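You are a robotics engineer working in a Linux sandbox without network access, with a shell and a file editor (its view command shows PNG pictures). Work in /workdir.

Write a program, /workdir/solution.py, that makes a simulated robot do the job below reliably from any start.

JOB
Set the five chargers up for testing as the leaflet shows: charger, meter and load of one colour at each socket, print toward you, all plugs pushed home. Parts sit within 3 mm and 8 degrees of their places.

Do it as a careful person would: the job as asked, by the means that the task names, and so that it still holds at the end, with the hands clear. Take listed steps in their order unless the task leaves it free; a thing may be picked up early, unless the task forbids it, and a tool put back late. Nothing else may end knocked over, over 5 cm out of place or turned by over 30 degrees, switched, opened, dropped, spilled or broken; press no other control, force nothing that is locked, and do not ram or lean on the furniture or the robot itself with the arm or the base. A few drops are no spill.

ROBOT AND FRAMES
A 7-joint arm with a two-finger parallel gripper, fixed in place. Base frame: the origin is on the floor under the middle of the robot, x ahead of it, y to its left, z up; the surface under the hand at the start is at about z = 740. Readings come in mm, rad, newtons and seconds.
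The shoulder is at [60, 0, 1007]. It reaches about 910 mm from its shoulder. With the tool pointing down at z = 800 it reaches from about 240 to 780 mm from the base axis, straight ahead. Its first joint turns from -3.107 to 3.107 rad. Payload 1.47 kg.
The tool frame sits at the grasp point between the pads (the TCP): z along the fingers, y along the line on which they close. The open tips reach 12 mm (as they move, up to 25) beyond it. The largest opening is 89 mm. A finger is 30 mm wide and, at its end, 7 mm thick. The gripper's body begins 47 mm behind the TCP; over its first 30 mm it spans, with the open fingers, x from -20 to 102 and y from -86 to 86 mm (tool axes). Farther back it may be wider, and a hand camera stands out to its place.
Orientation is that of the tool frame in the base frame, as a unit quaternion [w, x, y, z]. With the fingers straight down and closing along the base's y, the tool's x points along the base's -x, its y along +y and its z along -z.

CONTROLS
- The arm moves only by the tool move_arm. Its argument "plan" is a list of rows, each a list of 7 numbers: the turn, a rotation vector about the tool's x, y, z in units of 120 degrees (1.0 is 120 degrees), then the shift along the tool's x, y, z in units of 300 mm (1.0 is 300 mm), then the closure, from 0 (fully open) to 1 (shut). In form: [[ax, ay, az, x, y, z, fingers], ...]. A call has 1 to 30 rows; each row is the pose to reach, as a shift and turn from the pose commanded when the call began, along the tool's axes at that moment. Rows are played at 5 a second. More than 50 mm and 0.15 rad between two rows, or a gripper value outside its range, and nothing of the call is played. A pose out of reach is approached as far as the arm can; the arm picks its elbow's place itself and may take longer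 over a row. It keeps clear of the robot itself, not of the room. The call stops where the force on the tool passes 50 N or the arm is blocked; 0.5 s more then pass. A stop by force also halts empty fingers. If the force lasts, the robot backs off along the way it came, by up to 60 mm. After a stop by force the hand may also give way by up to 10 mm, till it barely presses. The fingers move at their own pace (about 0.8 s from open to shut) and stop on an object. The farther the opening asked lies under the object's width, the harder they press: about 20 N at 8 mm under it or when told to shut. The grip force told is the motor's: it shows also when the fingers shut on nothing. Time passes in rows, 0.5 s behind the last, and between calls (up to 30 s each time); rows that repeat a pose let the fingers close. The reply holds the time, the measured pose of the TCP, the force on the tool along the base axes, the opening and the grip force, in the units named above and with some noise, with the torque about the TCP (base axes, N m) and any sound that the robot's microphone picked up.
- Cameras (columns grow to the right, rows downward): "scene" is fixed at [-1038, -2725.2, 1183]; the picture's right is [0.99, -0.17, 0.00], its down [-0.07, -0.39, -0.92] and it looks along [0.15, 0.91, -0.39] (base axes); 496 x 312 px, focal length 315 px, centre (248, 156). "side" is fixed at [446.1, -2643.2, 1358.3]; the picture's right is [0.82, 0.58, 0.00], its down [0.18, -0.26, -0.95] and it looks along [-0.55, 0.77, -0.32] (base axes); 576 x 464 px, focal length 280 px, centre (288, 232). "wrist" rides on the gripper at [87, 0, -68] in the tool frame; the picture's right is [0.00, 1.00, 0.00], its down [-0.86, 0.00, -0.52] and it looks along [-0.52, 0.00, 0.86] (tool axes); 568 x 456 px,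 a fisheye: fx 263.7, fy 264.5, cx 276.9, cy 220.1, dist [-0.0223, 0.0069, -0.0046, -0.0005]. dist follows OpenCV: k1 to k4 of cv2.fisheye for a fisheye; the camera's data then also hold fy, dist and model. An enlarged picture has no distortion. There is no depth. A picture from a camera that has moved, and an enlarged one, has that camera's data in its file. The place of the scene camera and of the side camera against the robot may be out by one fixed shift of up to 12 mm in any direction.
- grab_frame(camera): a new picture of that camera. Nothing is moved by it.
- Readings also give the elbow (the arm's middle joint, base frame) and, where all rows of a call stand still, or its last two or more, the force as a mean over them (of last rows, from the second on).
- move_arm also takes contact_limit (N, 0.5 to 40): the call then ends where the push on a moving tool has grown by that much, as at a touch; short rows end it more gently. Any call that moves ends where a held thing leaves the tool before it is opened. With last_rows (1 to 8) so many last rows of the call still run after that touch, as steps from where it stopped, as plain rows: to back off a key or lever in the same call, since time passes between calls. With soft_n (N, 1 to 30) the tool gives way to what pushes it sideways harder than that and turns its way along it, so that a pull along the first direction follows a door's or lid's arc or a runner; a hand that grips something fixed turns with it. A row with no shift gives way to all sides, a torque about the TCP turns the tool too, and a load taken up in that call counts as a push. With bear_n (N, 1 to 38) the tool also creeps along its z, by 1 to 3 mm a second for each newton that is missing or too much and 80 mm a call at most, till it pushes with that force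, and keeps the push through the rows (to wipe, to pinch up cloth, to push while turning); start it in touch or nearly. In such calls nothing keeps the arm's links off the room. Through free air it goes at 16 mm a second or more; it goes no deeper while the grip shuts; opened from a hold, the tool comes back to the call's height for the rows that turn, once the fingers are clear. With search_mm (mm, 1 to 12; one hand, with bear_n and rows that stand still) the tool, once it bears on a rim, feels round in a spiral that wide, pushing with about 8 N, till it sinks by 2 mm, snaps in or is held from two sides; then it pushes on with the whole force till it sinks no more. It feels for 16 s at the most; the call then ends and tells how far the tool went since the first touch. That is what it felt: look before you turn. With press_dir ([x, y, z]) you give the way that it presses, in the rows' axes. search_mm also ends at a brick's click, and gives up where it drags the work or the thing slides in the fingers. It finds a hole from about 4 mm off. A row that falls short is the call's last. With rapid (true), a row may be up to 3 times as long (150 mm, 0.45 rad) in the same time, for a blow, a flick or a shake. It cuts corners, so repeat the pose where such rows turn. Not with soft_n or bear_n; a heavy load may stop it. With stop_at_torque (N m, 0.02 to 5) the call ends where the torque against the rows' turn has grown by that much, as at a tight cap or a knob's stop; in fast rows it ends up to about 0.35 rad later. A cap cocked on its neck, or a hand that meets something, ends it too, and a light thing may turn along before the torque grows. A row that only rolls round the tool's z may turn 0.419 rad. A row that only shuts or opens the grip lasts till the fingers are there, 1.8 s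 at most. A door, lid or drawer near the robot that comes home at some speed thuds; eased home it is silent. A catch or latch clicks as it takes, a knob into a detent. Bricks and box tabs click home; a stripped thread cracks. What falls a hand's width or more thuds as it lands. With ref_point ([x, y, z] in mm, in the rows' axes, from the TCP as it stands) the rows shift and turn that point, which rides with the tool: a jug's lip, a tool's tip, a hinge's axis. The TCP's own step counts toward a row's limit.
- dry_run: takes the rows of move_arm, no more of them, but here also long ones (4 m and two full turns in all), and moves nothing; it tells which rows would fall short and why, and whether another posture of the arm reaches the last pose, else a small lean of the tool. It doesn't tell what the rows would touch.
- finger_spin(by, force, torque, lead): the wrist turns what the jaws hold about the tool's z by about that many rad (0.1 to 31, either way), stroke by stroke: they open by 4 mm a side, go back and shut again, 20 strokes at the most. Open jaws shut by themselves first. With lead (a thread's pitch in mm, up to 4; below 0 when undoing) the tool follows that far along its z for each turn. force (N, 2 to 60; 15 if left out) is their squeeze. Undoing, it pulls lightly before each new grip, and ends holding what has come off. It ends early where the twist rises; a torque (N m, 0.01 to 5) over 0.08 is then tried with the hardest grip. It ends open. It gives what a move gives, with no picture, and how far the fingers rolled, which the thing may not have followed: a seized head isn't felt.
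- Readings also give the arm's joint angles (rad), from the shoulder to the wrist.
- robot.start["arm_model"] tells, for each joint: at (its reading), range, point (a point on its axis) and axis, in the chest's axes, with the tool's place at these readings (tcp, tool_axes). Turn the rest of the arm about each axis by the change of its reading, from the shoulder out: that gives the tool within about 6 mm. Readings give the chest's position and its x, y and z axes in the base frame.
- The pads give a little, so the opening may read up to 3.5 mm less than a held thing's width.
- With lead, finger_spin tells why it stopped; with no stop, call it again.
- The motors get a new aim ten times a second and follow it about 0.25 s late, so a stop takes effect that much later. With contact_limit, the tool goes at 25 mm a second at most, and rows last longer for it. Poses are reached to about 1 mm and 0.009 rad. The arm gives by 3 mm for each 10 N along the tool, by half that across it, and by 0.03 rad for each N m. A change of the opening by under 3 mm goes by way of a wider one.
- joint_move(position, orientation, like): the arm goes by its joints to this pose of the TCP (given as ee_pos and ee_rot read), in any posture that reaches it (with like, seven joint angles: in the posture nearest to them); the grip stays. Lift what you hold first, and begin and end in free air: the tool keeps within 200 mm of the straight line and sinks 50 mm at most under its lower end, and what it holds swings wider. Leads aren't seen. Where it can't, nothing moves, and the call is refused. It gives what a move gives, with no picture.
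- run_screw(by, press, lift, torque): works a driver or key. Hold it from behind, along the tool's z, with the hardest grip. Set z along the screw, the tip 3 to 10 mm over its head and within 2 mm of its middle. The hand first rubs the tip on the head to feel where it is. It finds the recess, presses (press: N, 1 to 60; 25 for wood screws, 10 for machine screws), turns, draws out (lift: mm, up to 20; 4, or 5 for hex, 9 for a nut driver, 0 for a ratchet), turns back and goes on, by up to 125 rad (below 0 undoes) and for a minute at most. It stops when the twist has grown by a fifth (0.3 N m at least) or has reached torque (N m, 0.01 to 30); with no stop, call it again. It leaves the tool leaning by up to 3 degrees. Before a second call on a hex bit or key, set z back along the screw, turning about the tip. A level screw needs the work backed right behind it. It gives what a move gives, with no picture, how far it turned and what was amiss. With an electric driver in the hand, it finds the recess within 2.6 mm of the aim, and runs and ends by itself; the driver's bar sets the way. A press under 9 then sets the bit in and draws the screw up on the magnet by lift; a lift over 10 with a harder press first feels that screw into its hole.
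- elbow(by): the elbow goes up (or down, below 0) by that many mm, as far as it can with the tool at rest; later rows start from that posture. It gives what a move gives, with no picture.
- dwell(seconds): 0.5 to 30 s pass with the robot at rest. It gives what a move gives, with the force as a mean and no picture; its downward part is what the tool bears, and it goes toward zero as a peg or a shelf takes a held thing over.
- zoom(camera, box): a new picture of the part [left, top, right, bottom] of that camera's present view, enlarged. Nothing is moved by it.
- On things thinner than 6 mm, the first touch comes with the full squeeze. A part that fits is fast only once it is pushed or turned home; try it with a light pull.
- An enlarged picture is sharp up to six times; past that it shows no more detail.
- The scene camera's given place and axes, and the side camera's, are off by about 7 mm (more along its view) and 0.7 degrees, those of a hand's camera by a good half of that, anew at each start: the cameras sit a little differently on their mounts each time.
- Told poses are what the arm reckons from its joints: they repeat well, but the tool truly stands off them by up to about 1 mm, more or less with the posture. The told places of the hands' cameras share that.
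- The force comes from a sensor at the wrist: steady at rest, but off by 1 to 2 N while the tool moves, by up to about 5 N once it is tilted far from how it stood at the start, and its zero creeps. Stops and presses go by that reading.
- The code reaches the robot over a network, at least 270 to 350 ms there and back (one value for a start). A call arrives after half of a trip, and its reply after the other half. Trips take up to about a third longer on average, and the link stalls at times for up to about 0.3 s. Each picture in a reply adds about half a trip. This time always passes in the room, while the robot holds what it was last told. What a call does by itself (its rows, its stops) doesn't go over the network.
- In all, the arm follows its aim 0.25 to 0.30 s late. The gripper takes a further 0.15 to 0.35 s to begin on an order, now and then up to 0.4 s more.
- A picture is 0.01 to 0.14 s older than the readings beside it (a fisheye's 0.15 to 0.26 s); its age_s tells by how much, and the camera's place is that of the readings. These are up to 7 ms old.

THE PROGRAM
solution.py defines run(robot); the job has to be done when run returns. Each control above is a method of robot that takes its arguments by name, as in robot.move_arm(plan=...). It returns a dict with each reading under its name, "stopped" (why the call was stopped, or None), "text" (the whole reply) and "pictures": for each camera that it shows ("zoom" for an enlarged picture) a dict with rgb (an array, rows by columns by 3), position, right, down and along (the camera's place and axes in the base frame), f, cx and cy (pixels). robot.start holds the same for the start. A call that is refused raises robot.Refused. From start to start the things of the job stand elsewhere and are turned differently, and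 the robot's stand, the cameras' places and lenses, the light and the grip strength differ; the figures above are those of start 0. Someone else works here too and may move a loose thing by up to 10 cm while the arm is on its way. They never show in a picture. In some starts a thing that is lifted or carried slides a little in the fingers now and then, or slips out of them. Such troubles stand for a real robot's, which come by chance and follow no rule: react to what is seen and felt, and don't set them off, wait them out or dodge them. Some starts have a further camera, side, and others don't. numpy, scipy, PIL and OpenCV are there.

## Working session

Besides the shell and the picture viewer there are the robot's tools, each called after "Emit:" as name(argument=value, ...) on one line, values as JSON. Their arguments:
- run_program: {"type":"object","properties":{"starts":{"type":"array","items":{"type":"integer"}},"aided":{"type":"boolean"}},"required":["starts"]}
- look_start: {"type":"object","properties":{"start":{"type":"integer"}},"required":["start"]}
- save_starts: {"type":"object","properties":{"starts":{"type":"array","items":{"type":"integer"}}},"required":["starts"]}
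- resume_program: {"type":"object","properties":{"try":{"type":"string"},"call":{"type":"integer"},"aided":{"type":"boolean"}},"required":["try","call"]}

Start 0 reads:
t: 0.0
ee_pos: [466.3, 94.1, 1006.0]
ee_rot: [0.0, 0.0, 1.0, 0.0]
force: [0.0, 0.0, 0.0]
moment: [0.0, 0.0, 0.0]
width: 88.8
gripper_force: 0.0
joint angles: [1.623, -0.618, -1.133, 2.107, -0.567, 1.365, -2.438]
elbow: [115.7, -148.9, 1259.3]
chest position: [0.0, -0.2, 1007.0]
chest axes: [[1.0, 0.0004, 0.0], [-0.0004, 1.0, 0.0], [0.0, 0.0, 1.0]]
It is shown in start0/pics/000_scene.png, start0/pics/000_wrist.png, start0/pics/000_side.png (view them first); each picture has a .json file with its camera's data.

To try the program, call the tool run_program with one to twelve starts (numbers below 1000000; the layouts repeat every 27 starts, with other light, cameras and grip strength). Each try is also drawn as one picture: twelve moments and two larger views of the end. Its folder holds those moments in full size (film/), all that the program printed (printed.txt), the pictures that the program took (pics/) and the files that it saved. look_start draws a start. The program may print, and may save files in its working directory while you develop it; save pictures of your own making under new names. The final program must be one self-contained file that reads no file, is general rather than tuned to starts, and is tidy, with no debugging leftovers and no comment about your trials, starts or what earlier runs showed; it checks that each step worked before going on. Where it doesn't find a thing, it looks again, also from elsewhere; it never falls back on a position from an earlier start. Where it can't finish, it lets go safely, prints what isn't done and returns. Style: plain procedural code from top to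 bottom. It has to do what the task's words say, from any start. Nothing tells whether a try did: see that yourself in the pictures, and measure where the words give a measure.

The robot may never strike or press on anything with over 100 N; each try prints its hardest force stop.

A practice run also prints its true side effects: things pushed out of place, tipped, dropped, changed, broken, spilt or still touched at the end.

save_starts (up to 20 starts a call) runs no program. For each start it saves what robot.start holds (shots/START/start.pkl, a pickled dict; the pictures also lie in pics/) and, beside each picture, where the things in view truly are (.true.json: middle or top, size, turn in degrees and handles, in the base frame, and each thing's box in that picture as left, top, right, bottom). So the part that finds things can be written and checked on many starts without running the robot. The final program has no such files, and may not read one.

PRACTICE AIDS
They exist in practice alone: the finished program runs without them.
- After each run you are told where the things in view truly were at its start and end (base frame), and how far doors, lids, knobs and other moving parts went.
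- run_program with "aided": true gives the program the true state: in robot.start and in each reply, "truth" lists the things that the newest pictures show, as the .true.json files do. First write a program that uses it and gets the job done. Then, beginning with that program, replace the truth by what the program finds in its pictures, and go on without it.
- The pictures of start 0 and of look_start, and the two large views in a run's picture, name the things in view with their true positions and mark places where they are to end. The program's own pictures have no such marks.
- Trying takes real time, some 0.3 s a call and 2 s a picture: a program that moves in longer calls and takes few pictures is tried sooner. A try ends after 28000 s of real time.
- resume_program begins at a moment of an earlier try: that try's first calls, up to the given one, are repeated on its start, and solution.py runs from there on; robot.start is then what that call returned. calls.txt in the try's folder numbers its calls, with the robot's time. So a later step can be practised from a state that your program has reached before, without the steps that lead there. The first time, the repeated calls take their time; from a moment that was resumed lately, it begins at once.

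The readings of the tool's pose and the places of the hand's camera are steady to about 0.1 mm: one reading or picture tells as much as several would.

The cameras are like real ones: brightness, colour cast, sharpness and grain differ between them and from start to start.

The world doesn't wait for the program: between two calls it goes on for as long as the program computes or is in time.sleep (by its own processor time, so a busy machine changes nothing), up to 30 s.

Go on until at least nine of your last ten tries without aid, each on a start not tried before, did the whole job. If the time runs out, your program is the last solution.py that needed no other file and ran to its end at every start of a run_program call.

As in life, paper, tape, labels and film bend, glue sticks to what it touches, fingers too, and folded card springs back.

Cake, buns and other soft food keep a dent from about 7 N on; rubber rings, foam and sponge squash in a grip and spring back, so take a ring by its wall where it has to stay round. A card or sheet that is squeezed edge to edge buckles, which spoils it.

```bash
cd /workdir; ls -laR . | head -50; for f in start0/pics/*.json; do echo $f; cat $f; echo; done; nproc; free -g; python3 -c "import cv2, scipy, numpy; print(cv2.__version__, scipy.__version__, numpy.__version__)"
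```

```text
.:
total 16
drwxr-xr-x  4 agent agent 4096 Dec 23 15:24 .
drwxr-xr-x 22 root  root  4096 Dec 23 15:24 ..
drwxr-xr-x  2 agent agent 4096 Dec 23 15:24 pics
drwxr-xr-x  3 agent agent 4096 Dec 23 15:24 start0

./pics:
total 8
drwxr-xr-x 2 agent agent 4096 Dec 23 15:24 .
drwxr-xr-x 4 agent agent 4096 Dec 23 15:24 ..

./start0:
total 12
drwxr-xr-x 3 agent agent 4096 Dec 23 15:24 .
drwxr-xr-x 4 agent agent 4096 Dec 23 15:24 ..
drwxr-xr-x 2 agent agent 4096 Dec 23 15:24 pics

./start0/pics:
total 996
drwxr-xr-x 2 agent agent   4096 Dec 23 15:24 .
drwxr-xr-x 3 agent agent   4096 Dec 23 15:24 ..
-rw-r--r-- 1 agent agent    199 Jan  1  1970 000_scene.json
-rw-r--r-- 1 agent agent 258947 Jan  1  1970 000_scene.png
-rw-r--r-- 1 agent agent    195 Jan  1  1970 000_side.json
-rw-r--r-- 1 agent agent 347779 Jan  1  1970 000_side.png
-rw-r--r-- 1 agent agent    272 Jan  1  1970 000_wrist.json
-rw-r--r-- 1 agent agent 387541 Jan  1  1970 000_wrist.png
start0/pics/000_scene.json
{"position": [-1038.0, -2725.2, 1183.0], "right": [0.986, -0.1666, 0.0], "down": [-0.0653, -0.3862, -0.9201], "along": [0.1533, 0.9073, -0.3916], "f": 314.6, "cx": 248.0, "cy": 156.0, "age_s": 0.082}
start0/pics/000_side.json
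{"position": [446.1, -2643.2, 1358.3], "right": [0.8155, 0.5787, 0.0], "down": [0.183, -0.2578, -0.9487], "along": [-0.549, 0.7737, -0.3162], "f": 279.5, "cx": 288.0, "cy": 232.0, "age_s": 0.071}
start0/pics/000_wrist.json
{"position": [380.2, 94.6, 1074.9], "right": [-0.0007, 1.0, -0.0013], "down": [0.8557, 0.0013, 0.5175], "along": [0.5175, -0.0007, -0.8557], "f": 263.7, "cx": 276.9, "cy": 220.1, "fy": 264.5, "dist": [-0.0223, 0.0069, -0.0046, -0.0005], "model": "fisheye", "age_s": 0.187}
2
               total        used        free      shared  buff/cache   available
Mem:               3           0           3           0           0           3
Swap:              0           0           0
4.12.0 1.16.1 2.3.5
```

View /workdir/start0/pics/000_scene.png

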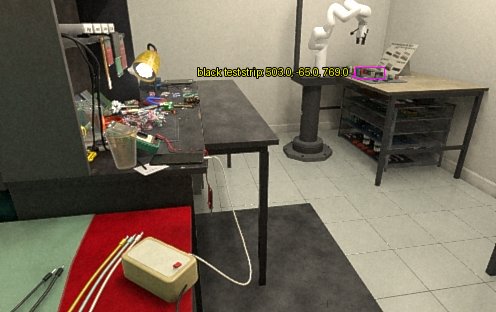

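View /workdir/start0/pics/000_wrist.png

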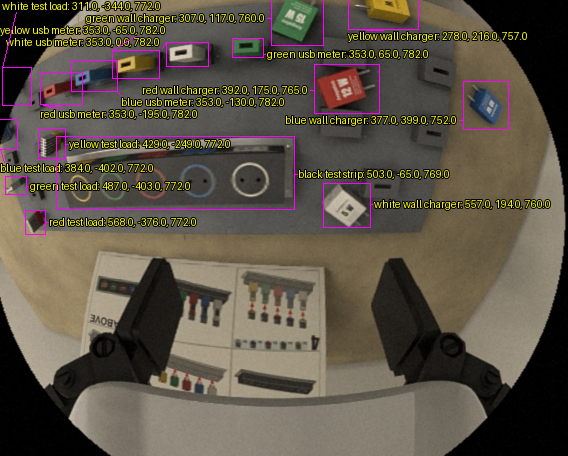

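View /workdir/start0/pics/000_side.png

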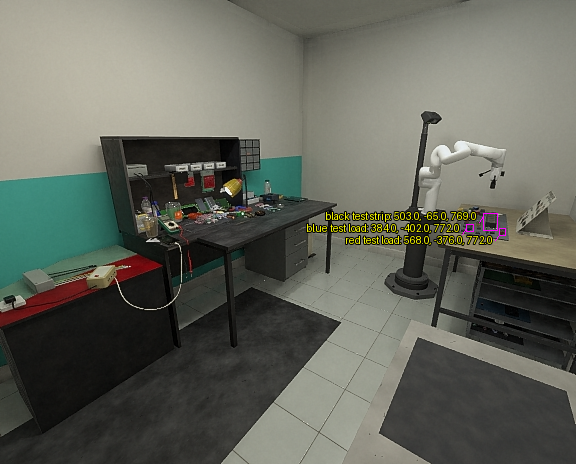

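Emit:
save_starts(starts=[0,1,2,3,4,5,6,7,8,9,10,11,12,13,14,15,16,17,18,19])

```text
shots/0: start.pkl, pics/000_scene.true.json, pics/000_wrist.true.json, pics/000_side.true.json
shots/1: start.pkl, pics/000_scene.true.json, pics/000_wrist.true.json, pics/000_side.true.json
shots/2: start.pkl, pics/000_scene.true.json, pics/000_wrist.true.json, pics/000_side.true.json
shots/3: start.pkl, pics/000_scene.true.json, pics/000_wrist.true.json, pics/000_side.true.json
shots/4: start.pkl, pics/000_scene.true.json, pics/000_wrist.true.json, pics/000_side.true.json
shots/5: start.pkl, pics/000_scene.true.json, pics/000_wrist.true.json, pics/000_side.true.json
shots/6: start.pkl, pics/000_scene.true.json, pics/000_wrist.true.json, pics/000_side.true.json
shots/7: start.pkl, pics/000_scene.true.json, pics/000_wrist.true.json, pics/000_side.true.json
shots/8: start.pkl, pics/000_scene.true.json, pics/000_wrist.true.json, pics/000_side.true.json
shots/9: start.pkl, pics/000_scene.true.json, pics/000_wrist.true.json, pics/000_side.true.json
shots/10: start.pkl, pics/000_scene.true.json, pics/000_wrist.true.json, pics/000_side.true.json
shots/11: start.pkl, pics/000_scene.true.json, pics/000_wrist.true.json, pics/000_side.true.json
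shots/12: start.pkl, pics/000_scene.true.json, pics/000_wrist.true.json, pics/000_side.true.json
shots/13: start.pkl, pics/000_scene.true.json, pics/000_wrist.true.json, pics/000_side.true.json
shots/14: start.pkl, pics/000_scene.true.json, pics/000_wrist.true.json, pics/000_side.true.json
shots/15: start.pkl, pics/000_scene.true.json, pics/000_wrist.true.json, pics/000_side.true.json
shots/16: start.pkl, pics/000_scene.true.json, pics/000_wrist.true.json, pics/000_side.true.json
shots/17: start.pkl, pics/000_scene.true.json, pics/000_wrist.true.json, pics/000_side.true.json
shots/18: start.pkl, pics/000_scene.true.json, pics/000_wrist.true.json, pics/000_side.true.json
shots/19: start.pkl, pics/000_scene.true.json, pics/000_wrist.true.json, pics/000_side.true.json
```

Emit:
look_start(start=1)

```text
t: 0.0
ee_pos: [448.6, -279.7, 1104.0]
ee_rot: [0.0, 0.002, 1.0, 0.001]
force: [0.0, 0.0, 0.0]
moment: [0.0, 0.0, 0.0]
width: 88.8
gripper_force: 0.1
joint angles: [-0.607, 0.01, -0.017, 1.635, 0.002, 1.496, 2.522]
elbow: [105.0, -32.9, 1299.1]
chest position: [-0.2, -0.1, 1007.3]
chest axes: [[1.0, -0.0002, 0.0], [0.0002, 1.0, 0.0], [0.0, 0.0, 1.0]]
pictures: runs/002_start1/pics/000_scene.png, runs/002_start1/pics/000_wrist.png, runs/002_start1/pics/000_side.png
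```

```bash
cd /workdir; ls shots/0 shots/0/pics; cat shots/0/pics/000_wrist.true.json; echo; cat shots/0/pics/000_scene.true.json; python3 -c "
import pickle
d=pickle.load(open('shots/0/start.pkl','rb'))
for k,v in d.items():
    if k!='pictures': print(k,':',v)
for k,v in d['pictures'].items(): print(k,{a:(b if a!='rgb' else b.shape) for a,b in v.items()})
"
```

```text
shots/0:
pics
start.pkl

shots/0/pics:
000_scene.json
000_scene.png
000_scene.true.json
000_side.json
000_side.png
000_side.true.json
000_wrist.json
000_wrist.png
000_wrist.true.json
{"time_s": 0.0, "things": [{"name": "white wall charger", "centre": [557.0, 194.0, 760.0], "size": [36.0, 24.0, 65.0], "yaw": 144.0, "tilt": 90, "foot_top_z": [748.0, 772.0], "box": [323, 183, 370, 227]}, {"name": "blue wall charger", "centre": [377.0, 399.0, 752.0], "size": [36.0, 24.0, 65.0], "yaw": -22.0, "tilt": 90, "foot_top_z": [740.0, 764.0], "box": [463, 81, 508, 129]}, {"name": "red wall charger", "centre": [392.0, 175.0, 765.0], "size": [36.0, 24.0, 65.0], "yaw": -157.0, "tilt": 90, "foot_top_z": [753.0, 777.0], "box": [314, 64, 379, 113]}, {"name": "green wall charger", "centre": [307.0, 117.0, 760.0], "size": [36.0, 24.0, 65.0], "yaw": -113.0, "tilt": 90, "foot_top_z": [748.0, 772.0], "box": [271, -12, 323, 45]}, {"name": "yellow wall charger", "centre": [278.0, 216.0, 757.0], "size": [36.0, 24.0, 65.0], "yaw": 2.0, "tilt": 91, "foot_top_z": [740.0, 775.0], "box": [348, -18, 418, 29]}, {"name": "white usb meter", "centre": [353.0, 0.0, 782.0], "size": [24.0, 14.0, 60.0], "yaw": -90.0, "tilt": 0, "foot_top_z": [752.0, 812.0], "box": [166, 42, 208, 66]}, {"name": "blue usb meter", "centre": [353.0, -130.0, 782.0], "size": [24.0, 14.0, 60.0], "yaw": -90.0, "tilt": 0, "foot_top_z": [752.0, 812.0], "box": [71, 60,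 117, 91]}, {"name": "red usb meter", "centre": [353.0, -195.0, 782.0], "size": [24.0, 14.0, 60.0], "yaw": -90.0, "tilt": 0, "foot_top_z": [752.0, 812.0], "box": [40, 72, 82, 104]}, {"name": "green usb meter", "centre": [353.0, 65.0, 782.0], "size": [24.0, 14.0, 60.0], "yaw": -90.0, "tilt": 0, "foot_top_z": [752.0, 812.0], "box": [232, 38, 263, 57]}, {"name": "yellow usb meter", "centre": [353.0, -65.0, 782.0], "size": [24.0, 14.0, 60.0], "yaw": -90.0, "tilt": 0, "foot_top_z": [752.0, 812.0], "box": [112, 50, 159, 78]}, {"name": "white test load", "centre": [311.0, -344.0, 772.0], "size": [30.0, 14.0, 48.0], "yaw": 0.0, "tilt": 0, "foot_top_z": [748.0, 796.0], "box": [2, 67, 31, 105]}, {"name": "blue test load", "centre": [384.0, -402.0, 772.0], "size": [30.0, 14.0, 48.0], "yaw": -155.0, "tilt": 0, "foot_top_z": [748.0, 796.0], "box": [-8, 119, 17, 149]}, {"name": "red test load", "centre": [568.0, -376.0, 772.0], "size": [30.0, 14.0, 48.0], "yaw": 7.0, "tilt": 0, "foot_top_z": [748.0, 796.0], "box": [25, 210, 45, 234]}, {"name": "green test load", "centre": [487.0, -403.0, 772.0], "size": [30.0, 14.0, 48.0], "yaw": 100.0, "tilt": 0, "foot_top_z": [748.0, 796.0], "box": [5, 176, 26, 194]}, {"name": "yellow test load", "centre": [429.0, -249.0, 772.0], "size": [30.0, 14.0, 48.0], "yaw": 159.0, "tilt": 0, "foot_top_z": [748.0, 796.0], "box": [38, 128, 65, 159]}, {"name": "black test strip", "centre": [503.0, -65.0, 769.0], "size": [360.0, 84.0, 42.0], "yaw": -90.0, "tilt": 0, "foot_top_z": [748.0, 790.0], "box": [56, 136, 294, 209]}]}
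{"time_s": 0.0, "things": [{"name": "white wall charger", "centre": [557.0, 194.0, 760.0], "size": [36.0, 24.0, 65.0], "yaw": 144.0, "tilt": 90, "foot_top_z": [748.0, 772.0]}, {"name": "blue wall charger", "centre": [377.0, 399.0, 752.0], "size": [36.0, 24.0, 65.0], "yaw": -22.0, "tilt": 90, "foot_top_z": [740.0, 764.0]}, {"name": "red wall charger", "centre": [392.0, 175.0, 765.0], "size": [36.0, 24.0, 65.0], "yaw": -157.0, "tilt": 90, "foot_top_z": [753.0, 777.0]}, {"name": "green wall charger", "centre": [307.0, 117.0, 760.0], "size": [36.0, 24.0, 65.0], "yaw": -113.0, "tilt": 90, "foot_top_z": [748.0, 772.0]}, {"name": "yellow wall charger", "centre": [278.0, 216.0, 757.0], "size": [36.0, 24.0, 65.0], "yaw": 2.0, "tilt": 91, "foot_top_z": [740.0, 775.0]}, {"name": "white usb meter", "centre": [353.0, 0.0, 782.0], "size": [24.0, 14.0, 60.0], "yaw": -90.0, "tilt": 0, "foot_top_z": [752.0, 812.0]}, {"name": "blue usb meter", "centre": [353.0, -130.0, 782.0], "size": [24.0, 14.0, 60.0], "yaw": -90.0, "tilt": 0, "foot_top_z": [752.0, 812.0]}, {"name": "red usb meter", "centre": [353.0, -195.0, 782.0], "size": [24.0, 14.0, 60.0], "yaw": -90.0, "tilt": 0, "foot_top_z": [752.0, 812.0]}, {"name": "green usb meter", "centre": [353.0, 65.0, 782.0], "size": [24.0, 14.0, 60.0], "yaw": -90.0, "tilt": 0, "foot_top_z": [752.0, 812.0]}, {"name": "yellow usb meter", "centre": [353.0, -65.0, 782.0], "size": [24.0, 14.0, 60.0], "yaw": -90.0, "tilt": 0, "foot_top_z": [752.0, 812.0]}, {"name": "white test load", "centre": [311.0, -344.0, 772.0], "size": [30.0, 14.0, 48.0], "yaw": 0.0, "tilt": 0, "foot_top_z": [748.0, 796.0]}, {"name": "blue test load", "centre": [384.0, -402.0, 772.0], "size": [30.0, 14.0, 48.0], "yaw": -155.0, "tilt": 0, "foot_top_z": [748.0, 796.0]}, {"name": "red test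 load", "centre": [568.0, -376.0, 772.0], "size": [30.0, 14.0, 48.0], "yaw": 7.0, "tilt": 0, "foot_top_z": [748.0, 796.0]}, {"name": "green test load", "centre": [487.0, -403.0, 772.0], "size": [30.0, 14.0, 48.0], "yaw": 100.0, "tilt": 0, "foot_top_z": [748.0, 796.0]}, {"name": "yellow test load", "centre": [429.0, -249.0, 772.0], "size": [30.0, 14.0, 48.0], "yaw": 159.0, "tilt": 0, "foot_top_z": [748.0, 796.0]}, {"name": "black test strip", "centre": [503.0, -65.0, 769.0], "size": [360.0, 84.0, 42.0], "yaw": -90.0, "tilt": 0, "foot_top_z": [748.0, 790.0], "box": [355, 67, 384, 78]}]}stopped : None
text : t: 0.0
ee_pos: [466.3, 94.1, 1006.0]
ee_rot: [0.0, 0.0, 1.0, 0.0]
force: [0.0, 0.0, 0.0]
moment: [0.0, 0.0, 0.0]
width: 88.8
gripper_force: 0.0
joint angles: [1.623, -0.618, -1.133, 2.107, -0.567, 1.365, -2.438]
elbow: [115.7, -148.9, 1259.3]
chest position: [0.0, -0.2, 1007.0]
chest axes: [[1.0, 0.0004, 0.0], [-0.0004, 1.0, 0.0], [0.0, 0.0, 1.0]]
t : 0.0
ee_pos : [466.3, 94.1, 1006.0]
ee_rot : [0.0, 0.0, 1.0, 0.0]
force : [0.0, 0.0, 0.0]
moment : [0.0, 0.0, 0.0]
width : 88.8
gripper_force : 0.0
joint angles : [1.623, -0.618, -1.133, 2.107, -0.567, 1.365, -2.438]
elbow : [115.7, -148.9, 1259.3]
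chest position : [0.0, -0.2, 1007.0]
chest axes : [[1.0, 0.0004, 0.0], [-0.0004, 1.0, 0.0], [0.0, 0.0, 1.0]]
arm_model : {'at': [1.62351, -0.61785, -1.13307, 2.10609, -0.56653, 1.3645, -2.43857], 'range': [[-3.05433, 3.05433], [-2.02458, 2.05949], [-3.05433, 3.05433], [-0.05236, 3.15905], [-3.05433, 3.05433], [-1.65806, 3.10669], [-3.05433, 3.05433]], 'point': [[60.0, 0.0, 0.0], [60.0, 0.0, 0.0], [68.9, -169.5, 238.8], [115.5, -148.9, 251.7], [408.3, 44.9, 245.7], [408.3, 44.9, 245.7], [466.3, 94.0, 148.7]], 'axis': [[0.0, 0.0, 1.0], [-0.9986, -0.0527, 0.0], [0.0305, -0.5784, 0.8152], [-0.4622, 0.715, 0.5246], [0.7467, 0.6329, -0.2047], [-0.6467, 0.7628, -0.0009], [0.0007, -0.0005, -1.0]], 'slides': [False, False, False, False, False, False, False], 'tcp': [466.4, 93.9, -1.1], 'tool_axes': [[-1.0, -0.0002, -0.0007], [-0.0002, 1.0, -0.0005], [0.0007, -0.0005, -1.0]]}
scene {'position': array([-1038. , -2725.2,  1183. ]), 'right': array([ 0.986 , -0.1666,  0.    ]), 'down': array([-0.0653, -0.3862, -0.9201]), 'along': array([ 0.1533,  0.9073, -0.3916]), 'f': 314.6, 'cx': 248.0, 'cy': 156.0, 'age_s': 0.082, 'rgb': (312, 496, 3)}
wrist {'position': array([ 380.2,   94.6, 1074.9]), 'right': array([-7.0e-04,  1.0e+00, -1.3e-03]), 'down': array([0.8557, 0.0013, 0.5175]), 'along': array([ 5.175e-01, -7.000e-04, -8.557e-01]), 'f': 263.7, 'cx': 276.9, 'cy': 220.1, 'fy': 264.5, 'dist': array([-0.0223,  0.0069, -0.0046, -0.0005]), 'model': 'fisheye', 'age_s': 0.187, 'rgb': (456, 568, 3)}
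side {'position': array([  446.1, -2643.2,  1358.3]), 'right': array([0.8155, 0.5787, 0.    ]), 'down': array([ 0.183 , -0.2578, -0.9487]), 'along': array([-0.549 ,  0.7737, -0.3162]), 'f': 279.5, 'cx': 288.0, 'cy': 232.0, 'age_s': 0.071, 'rgb': (464, 576, 3)}
```

View /workdir/runs/002_start1/pics/000_wrist.png

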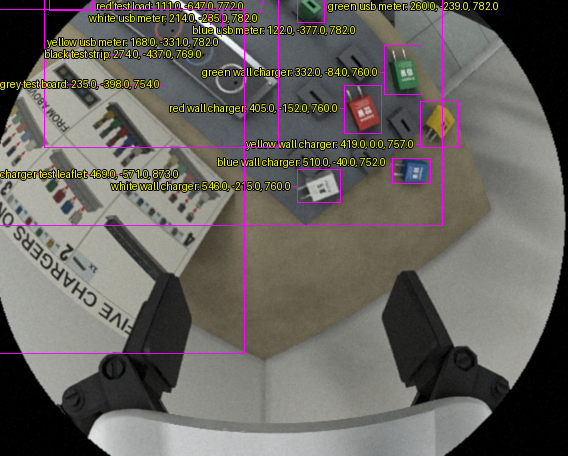

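Emit:
save_starts(starts=[20,21,22,23,24,25,26,27,28,29,30,31,32,33,34,35,36,37,38,39])

```text
shots/20: start.pkl, pics/000_scene.true.json, pics/000_wrist.true.json, pics/000_side.true.json
shots/21: start.pkl, pics/000_scene.true.json, pics/000_wrist.true.json, pics/000_side.true.json
shots/22: start.pkl, pics/000_scene.true.json, pics/000_wrist.true.json, pics/000_side.true.json
shots/23: start.pkl, pics/000_scene.true.json, pics/000_wrist.true.json, pics/000_side.true.json
shots/24: start.pkl, pics/000_scene.true.json, pics/000_wrist.true.json, pics/000_side.true.json
shots/25: start.pkl, pics/000_scene.true.json, pics/000_wrist.true.json, pics/000_side.true.json
shots/26: start.pkl, pics/000_scene.true.json, pics/000_wrist.true.json, pics/000_side.true.json
shots/27: start.pkl, pics/000_scene.true.json, pics/000_wrist.true.json, pics/000_side.true.json
shots/28: start.pkl, pics/000_scene.true.json, pics/000_wrist.true.json, pics/000_side.true.json
shots/29: start.pkl, pics/000_scene.true.json, pics/000_wrist.true.json, pics/000_side.true.json
shots/30: start.pkl, pics/000_scene.true.json, pics/000_wrist.true.json, pics/000_side.true.json
shots/31: start.pkl, pics/000_scene.true.json, pics/000_wrist.true.json, pics/000_side.true.json
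shots/32: start.pkl, pics/000_scene.true.json, pics/000_wrist.true.json, pics/000_side.true.json
shots/33: start.pkl, pics/000_scene.true.json, pics/000_wrist.true.json, pics/000_side.true.json
shots/34: start.pkl, pics/000_scene.true.json, pics/000_wrist.true.json, pics/000_side.true.json
shots/35: start.pkl, pics/000_scene.true.json, pics/000_wrist.true.json, pics/000_side.true.json
shots/36: start.pkl, pics/000_scene.true.json, pics/000_wrist.true.json, pics/000_side.true.json
shots/37: start.pkl, pics/000_scene.true.json, pics/000_wrist.true.json, pics/000_side.true.json
shots/38: start.pkl, pics/000_scene.true.json, pics/000_wrist.true.json, pics/000_side.true.json
shots/39: start.pkl, pics/000_scene.true.json, pics/000_wrist.true.json, pics/000_side.true.json
```

```bash
cd /workdir; mkdir -p v; cat > sheet.py <<'E'
import pickle, numpy as np, cv2, sys
for g in range(0,27,9):
    ims=[]
    for s in range(g,g+9):
        d=pickle.load(open(f'shots/{s}/start.pkl','rb'))
        im=d['pictures']['wrist']['rgb'][:,:,::-1].copy()
        im=cv2.resize(im,(568,456))
        cv2.putText(im,str(s),(5,450),0,1,(0,255,255),2)
        ims.append(im)
    cv2.imwrite(f'v/sheet{g}.png',np.vstack([np.hstack(ims[i:i+3]) for i in (0,3,6)]))
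E
python3 sheet.py
python3 - <<'E'
import pickle, json
for s in range(40):
    d=pickle.load(open(f'shots/{s}/start.pkl','rb'))
    w=d['pictures']['wrist']
    print(s,d['ee_pos'],d['ee_rot'],d['joint angles'],d['chest position'],list(d['pictures']),w['rgb'].shape,w['f'],w['cx'],w['cy'])
for s in range(30):
    th={}
    for c in ('scene','wrist','side'):
        try:
            for t in json.load(open(f'shots/{s}/pics/000_{c}.true.json'))['things']: th[t['name']]=t
        except Exception as e: pass
    print(s,[(k,v['centre'],v['yaw']) for k,v in th.items() if 'strip' in k or 'board' in k or 'leaf' in k])
E
```

```text
0 [466.3, 94.1, 1006.0] [0.0, 0.0, 1.0, 0.0] [1.623, -0.618, -1.133, 2.107, -0.567, 1.365, -2.438] [0.0, -0.2, 1007.0] ['scene', 'wrist', 'side'] (456, 568, 3) 263.7 276.9 220.1
1 [448.6, -279.7, 1104.0] [0.0, 0.002, 1.0, 0.001] [-0.607, 0.01, -0.017, 1.635, 0.002, 1.496, 2.522] [-0.2, -0.1, 1007.3] ['scene', 'wrist', 'side'] (456, 568, 3) 263.7 276.9 220.1
2 [463.3, 10.6, 1010.9] [0.001, 0.0, 1.0, 0.0] [1.452, -0.747, -1.093, 2.128, -0.653, 1.447, -2.553] [0.1, 0.1, 1006.9] ['scene', 'wrist', 'side'] (456, 568, 3) 263.7 276.9 220.1
3 [420.0, -194.3, 1016.9] [0.0, 0.0, 1.0, 0.0] [-0.771, -0.237, 0.25, 2.14, 0.061, 1.234, 2.594] [-0.1, 0.1, 1006.9] ['scene', 'wrist', 'side'] (456, 568, 3) 263.7 276.9 220.1
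4 [212.0, 304.9, 1046.8] [0.0, 0.001, 1.0, 0.0] [1.089, -0.471, 0.016, 2.26, 0.007, 1.354, -2.04] [0.0, 0.0, 1006.9] ['scene', 'wrist', 'side'] (456, 568, 3) 263.7 276.9 220.1
5 [404.0, 225.5, 1046.1] [0.0, 0.0, 1.0, 0.0] [0.93, -0.243, -0.311, 2.054, -0.077, 1.319, -2.494] [-0.1, -0.0, 1007.1] ['scene', 'wrist', 'side'] (456, 568, 3) 263.7 276.9 220.1
6 [403.7, 349.9, 1046.4] [0.0, 0.0, 1.0, 0.001] [0.768, 0.037, 0.028, 1.772, 0.0, 1.333, -2.347] [-0.2, -0.0, 1006.9] ['scene', 'wrist', 'side'] (456, 568, 3) 263.7 276.9 220.1
7 [358.5, 153.1, 1092.9] [0.002, 0.0, 1.0, 0.0] [1.127, -0.56, -0.471, 2.128, -0.244, 1.522, -2.409] [-0.1, -0.0, 1006.9] ['scene', 'wrist', 'side'] (456, 568, 3) 263.7 276.9 220.1
8 [401.2, 65.3, 1074.8] [0.0, 0.001, 1.0, 0.0] [1.447, -0.815, -0.824, 2.117, -0.564, 1.637, -2.374] [-0.1, 0.0, 1006.9] ['scene', 'wrist', 'side'] (456, 568, 3) 263.7 276.9 220.1
9 [457.2, -272.3, 1103.8] [-0.001, -0.003, 1.0, 0.0] [-0.536, 0.021, -0.066, 1.625, 0.0, 1.497, 2.536] [-0.0, -0.2, 1006.9] ['scene', 'wrist', 'side'] (456, 568, 3) 263.7 276.9 220.1
10 [436.7, 45.9, 1061.5] [0.0, 0.0, 1.0, 0.0] [1.445, -0.737, -0.935, 2.07, -0.572, 1.566, -2.482] [0.2, 0.0, 1007.1] ['scene', 'wrist', 'side'] (456, 568, 3) 263.7 276.9 220.1
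11 [370.8, 125.6, 1020.6] [0.0, 0.0, 1.0, 0.0] [1.126, -0.609, -0.586, 2.334, -0.33, 1.346, -2.438] [0.1, -0.2, 1006.8] ['scene', 'wrist', 'side'] (456, 568, 3) 263.7 276.9 220.1
12 [462.6, 4.8, 1007.6] [0.0, 0.0, 1.0, -0.001] [1.162, -0.492, -0.97, 2.164, -0.417, 1.297, -2.77] [0.1, 0.1, 1006.8] ['scene', 'wrist', 'side'] (456, 568, 3) 263.7 276.9 220.1
13 [368.6, 132.7, 1078.4] [0.001, -0.001, 1.0, 0.0] [1.178, -0.6, -0.557, 2.166, -0.305, 1.504, -2.419] [-0.1, 0.1, 1007.2] ['scene', 'wrist', 'side'] (456, 568, 3) 263.7 276.9 220.1
14 [437.9, -60.3, 1025.6] [-0.001, 0.001, 1.0, 0.0] [1.292, -0.885, -1.018, 2.142, -0.719, 1.573, -2.646] [-0.1, 0.0, 1007.1] ['scene', 'wrist', 'side'] (456, 568, 3) 263.7 276.9 220.1
15 [378.3, 100.8, 1077.2] [0.0, 0.0, 1.0, 0.001] [1.196, -0.654, -0.627, 2.169, -0.365, 1.531, -2.452] [0.0, 0.1, 1007.0] ['scene', 'wrist', 'side'] (456, 568, 3) 263.7 276.9 220.1
16 [48.0, 447.7, 1067.5] [-0.001, 0.0, 1.0, 0.0] [1.564, -0.108, 0.031, 1.873, 0.005, 1.377, -1.548] [0.1, 0.1, 1007.0] ['scene', 'wrist', 'side'] (456, 568, 3) 263.7 276.9 220.1
17 [454.4, 88.0, 1021.8] [0.0, 0.0, 1.0, 0.001] [0.96, -0.321, -0.651, 2.138, -0.201, 1.267, -2.747] [0.0, 0.1, 1007.0] ['scene', 'wrist', 'side'] (456, 568, 3) 263.7 276.9 220.1
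18 [278.7, 349.0, 1079.6] [0.0, 0.0, 1.0, 0.0] [1.002, -0.227, 0.009, 1.957, 0.002, 1.412, -2.131] [-0.1, -0.1, 1006.9] ['scene', 'wrist', 'side'] (456, 568, 3) 263.7 276.9 220.1
19 [145.8, 433.4, 1060.6] [0.0, 0.0, 1.0, 0.0] [1.354, -0.127, 0.019, 1.911, 0.002, 1.358, -1.768] [0.1, -0.0, 1006.9] ['scene', 'wrist', 'side'] (456, 568, 3) 263.7 276.9 220.1
20 [144.9, 379.6, 1074.6] [0.0, 0.0, 1.0, 0.0] [1.353, -0.304, -0.002, 2.042, 0.0, 1.403, -1.791] [0.1, -0.2, 1006.9] ['scene', 'wrist', 'side'] (456, 568, 3) 263.7 276.9 220.1
21 [241.6, 341.1, 1071.1] [0.0, 0.001, 1.0, 0.002] [1.038, -0.316, 0.037, 2.063, 0.014, 1.391, -2.07] [0.0, 0.3, 1006.9] ['scene', 'wrist', 'side'] (456, 568, 3) 263.7 276.9 220.1
22 [231.7, 270.7, 1077.3] [-0.001, 0.001, 1.0, -0.002] [1.004, -0.532, 0.002, 2.217, 0.0, 1.461, -2.135] [-0.2, -0.1, 1007.0] ['scene', 'wrist', 'side'] (456, 568, 3) 263.7 276.9 220.1
23 [41.7, 405.9, 1034.3] [-0.001, 0.002, 1.0, 0.0] [1.607, -0.244, 0.007, 2.103, 0.003, 1.285, -1.525] [-0.2, 0.0, 1006.8] ['scene', 'wrist', 'side'] (456, 568, 3) 263.7 276.9 220.1
24 [455.9, 278.1, 1011.4] [0.0, 0.0, 1.0, 0.0] [0.534, 0.023, 0.079, 1.887, -0.002, 1.232, -2.527] [0.1, 0.0, 1006.9] ['scene', 'wrist', 'side'] (456, 568, 3) 263.7 276.9 220.1
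25 [175.4, 427.9, 1050.8] [0.0, 0.0, 1.0, 0.0] [1.281, -0.122, 0.024, 1.934, 0.003, 1.33, -1.838] [0.3, 0.0, 1007.2] ['scene', 'wrist', 'side'] (456, 568, 3) 263.7 276.9 220.1
26 [390.4, -27.6, 1095.5] [0.0, 0.003, 1.0, 0.003] [1.201, -0.873, -0.775, 2.089, -0.567, 1.724, -2.599] [-0.0, -0.0, 1006.9] ['scene', 'wrist', 'side'] (456, 568, 3) 263.7 276.9 220.1
27 [387.5, 279.9, 1056.2] [0.001, -0.001, 1.0, 0.0] [0.703, -0.166, 0.003, 1.965, 0.0, 1.342, -2.436] [-0.0, -0.1, 1007.1] ['scene', 'wrist', 'side'] (456, 568, 3) 263.7 276.9 220.1
28 [423.5, -83.5, 1044.6] [0.0, 0.0, 1.0, 0.0] [-0.602, -0.382, 0.316, 2.176, 0.119, 1.332, 2.805] [-0.1, 0.2, 1006.8] ['scene', 'wrist', 'side'] (456, 568, 3) 263.7 276.9 220.1
29 [-11.6, 400.7, 1068.7] [0.0, 0.0, 1.0, 0.0] [1.723, -0.244, 0.023, 2.005, 0.005, 1.381, -1.398] [0.0, 0.2, 1007.2] ['scene', 'wrist', 'side'] (456, 568, 3) 263.7 276.9 220.1
30 [473.6, -142.7, 1092.7] [0.0, 0.0, 1.0, 0.0] [-0.998, -0.168, 0.602, 1.827, 0.096, 1.454, 2.728] [0.1, 0.1, 1006.8] ['scene', 'wrist', 'side'] (456, 568, 3) 263.7 276.9 220.1
31 [214.7, 412.7, 1050.3] [0.0, 0.0, 1.0, 0.0] [1.189, -0.131, 0.021, 1.946, 0.003, 1.328, -1.932] [-0.1, 0.2, 1007.0] ['scene', 'wrist', 'side'] (456, 568, 3) 263.7 276.9 220.1
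32 [400.4, 231.6, 1065.1] [0.0, 0.0, 1.0, 0.0] [0.857, -0.236, -0.229, 2.0, -0.054, 1.372, -2.498] [0.1, -0.1, 1007.0] ['scene', 'wrist', 'side'] (456, 568, 3) 263.7 276.9 220.1
33 [443.7, 297.1, 1034.7] [0.0, 0.0, 1.0, 0.0] [0.604, 0.021, 0.058, 1.822, 0.0, 1.299, -2.482] [-0.0, -0.0, 1006.9] ['scene', 'wrist', 'side'] (456, 568, 3) 263.7 276.9 220.1
34 [77.7, 476.3, 1071.6] [-0.001, 0.001, 1.0, 0.0] [1.527, -0.009, 0.005, 1.752, 0.002, 1.4, -1.607] [-0.0, -0.1, 1006.9] ['scene', 'wrist', 'side'] (456, 568, 3) 263.7 276.9 220.1
35 [198.9, 407.3, 1081.5] [0.0, 0.0, 1.0, 0.0] [1.237, -0.166, 0.003, 1.89, 0.002, 1.415, -1.901] [-0.0, 0.1, 1007.0] ['scene', 'wrist', 'side'] (456, 568, 3) 263.7 276.9 220.1
36 [281.8, -389.9, 1017.5] [0.0, 0.0, 1.0, 0.0] [-1.051, -0.098, -0.002, 2.004, 0.0, 1.236, 2.089] [-0.0, -0.0, 1006.9] ['scene', 'wrist', 'side'] (456, 568, 3) 263.7 276.9 220.1
37 [465.7, 69.5, 1089.1] [-0.001, -0.001, 1.0, 0.001] [1.543, -0.579, -1.021, 1.899, -0.483, 1.571, -2.539] [-0.2, -0.2, 1007.1] ['scene', 'wrist', 'side'] (456, 568, 3) 263.7 276.9 220.1
38 [320.5, 349.3, 1009.0] [0.0, 0.0, 1.0, 0.001] [0.918, -0.138, 0.01, 2.07, 0.002, 1.208, -2.213] [0.0, -0.1, 1007.0] ['scene', 'wrist', 'side'] (456, 568, 3) 263.7 276.9 220.1
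39 [375.6, 110.9, 1102.8] [0.0, -0.001, 1.0, 0.0] [1.199, -0.62, -0.593, 2.087, -0.332, 1.588, -2.45] [-0.1, 0.1, 1007.0] ['scene', 'wrist', 'side'] (456, 568, 3) 263.7 276.9 220.1
0 [('black test strip', [503.0, -65.0, 769.0], -90.0)]
1 [('charger test leaflet', [469.0, -571.0, 873.0], -138.0), ('black test strip', [274.0, -437.0, 769.0], -135.0), ('grey test board', [235.0, -398.0, 754.0], -135.0)]
2 [('grey test board', [363.0, 342.0, 754.0], -45.0)]
3 [('black test strip', [503.0, -115.0, 769.0], -90.0)]
4 [('grey test board', [469.0, 377.0, 754.0], -45.0)]
5 [('black test strip', [402.0, 380.0, 769.0], -45.0), ('grey test board', [363.0, 342.0, 754.0], -45.0)]
6 [('black test strip', [402.0, 451.0, 769.0], -45.0), ('grey test board', [363.0, 412.0, 754.0], -45.0)]
7 []
8 [('grey test board', [433.0, 271.0, 754.0], -45.0)]
9 [('black test strip', [503.0, -115.0, 769.0], -90.0)]
10 [('grey test board', [433.0, 271.0, 754.0], -45.0)]
11 [('grey test board', [433.0, 342.0, 754.0], -45.0), ('black test strip', [472.0, 380.0, 769.0], -45.0)]
12 [('black test strip', [503.0, -115.0, 769.0], -90.0)]
13 [('grey test board', [448.0, -15.0, 754.0], -90.0)]
14 [('black test strip', [503.0, -115.0, 769.0], -90.0)]
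15 [('grey test board', [398.0, 306.0, 754.0], -45.0), ('black test strip', [437.0, 345.0, 769.0], -45.0)]
16 []
17 [('black test strip', [402.0, 380.0, 769.0], -45.0)]
18 [('grey test board', [469.0, 377.0, 754.0], -45.0), ('black test strip', [508.0, 416.0, 769.0], -45.0)]
19 [('grey test board', [363.0, 342.0, 754.0], -45.0), ('black test strip', [402.0, 380.0, 769.0], -45.0)]
20 []
21 [('grey test board', [504.0, 342.0, 754.0], -45.0), ('black test strip', [543.0, 380.0, 769.0], -45.0)]
22 [('grey test board', [469.0, 306.0, 754.0], -45.0), ('black test strip', [508.0, 345.0, 769.0], -45.0)]
23 [('grey test board', [398.0, 377.0, 754.0], -45.0)]
24 [('black test strip', [508.0, 416.0, 769.0], -45.0), ('grey test board', [469.0, 377.0, 754.0], -45.0)]
25 [('grey test board', [327.0, 377.0, 754.0], -45.0), ('black test strip', [366.0, 416.0, 769.0], -45.0)]
26 []
27 []
28 []
29 []
```

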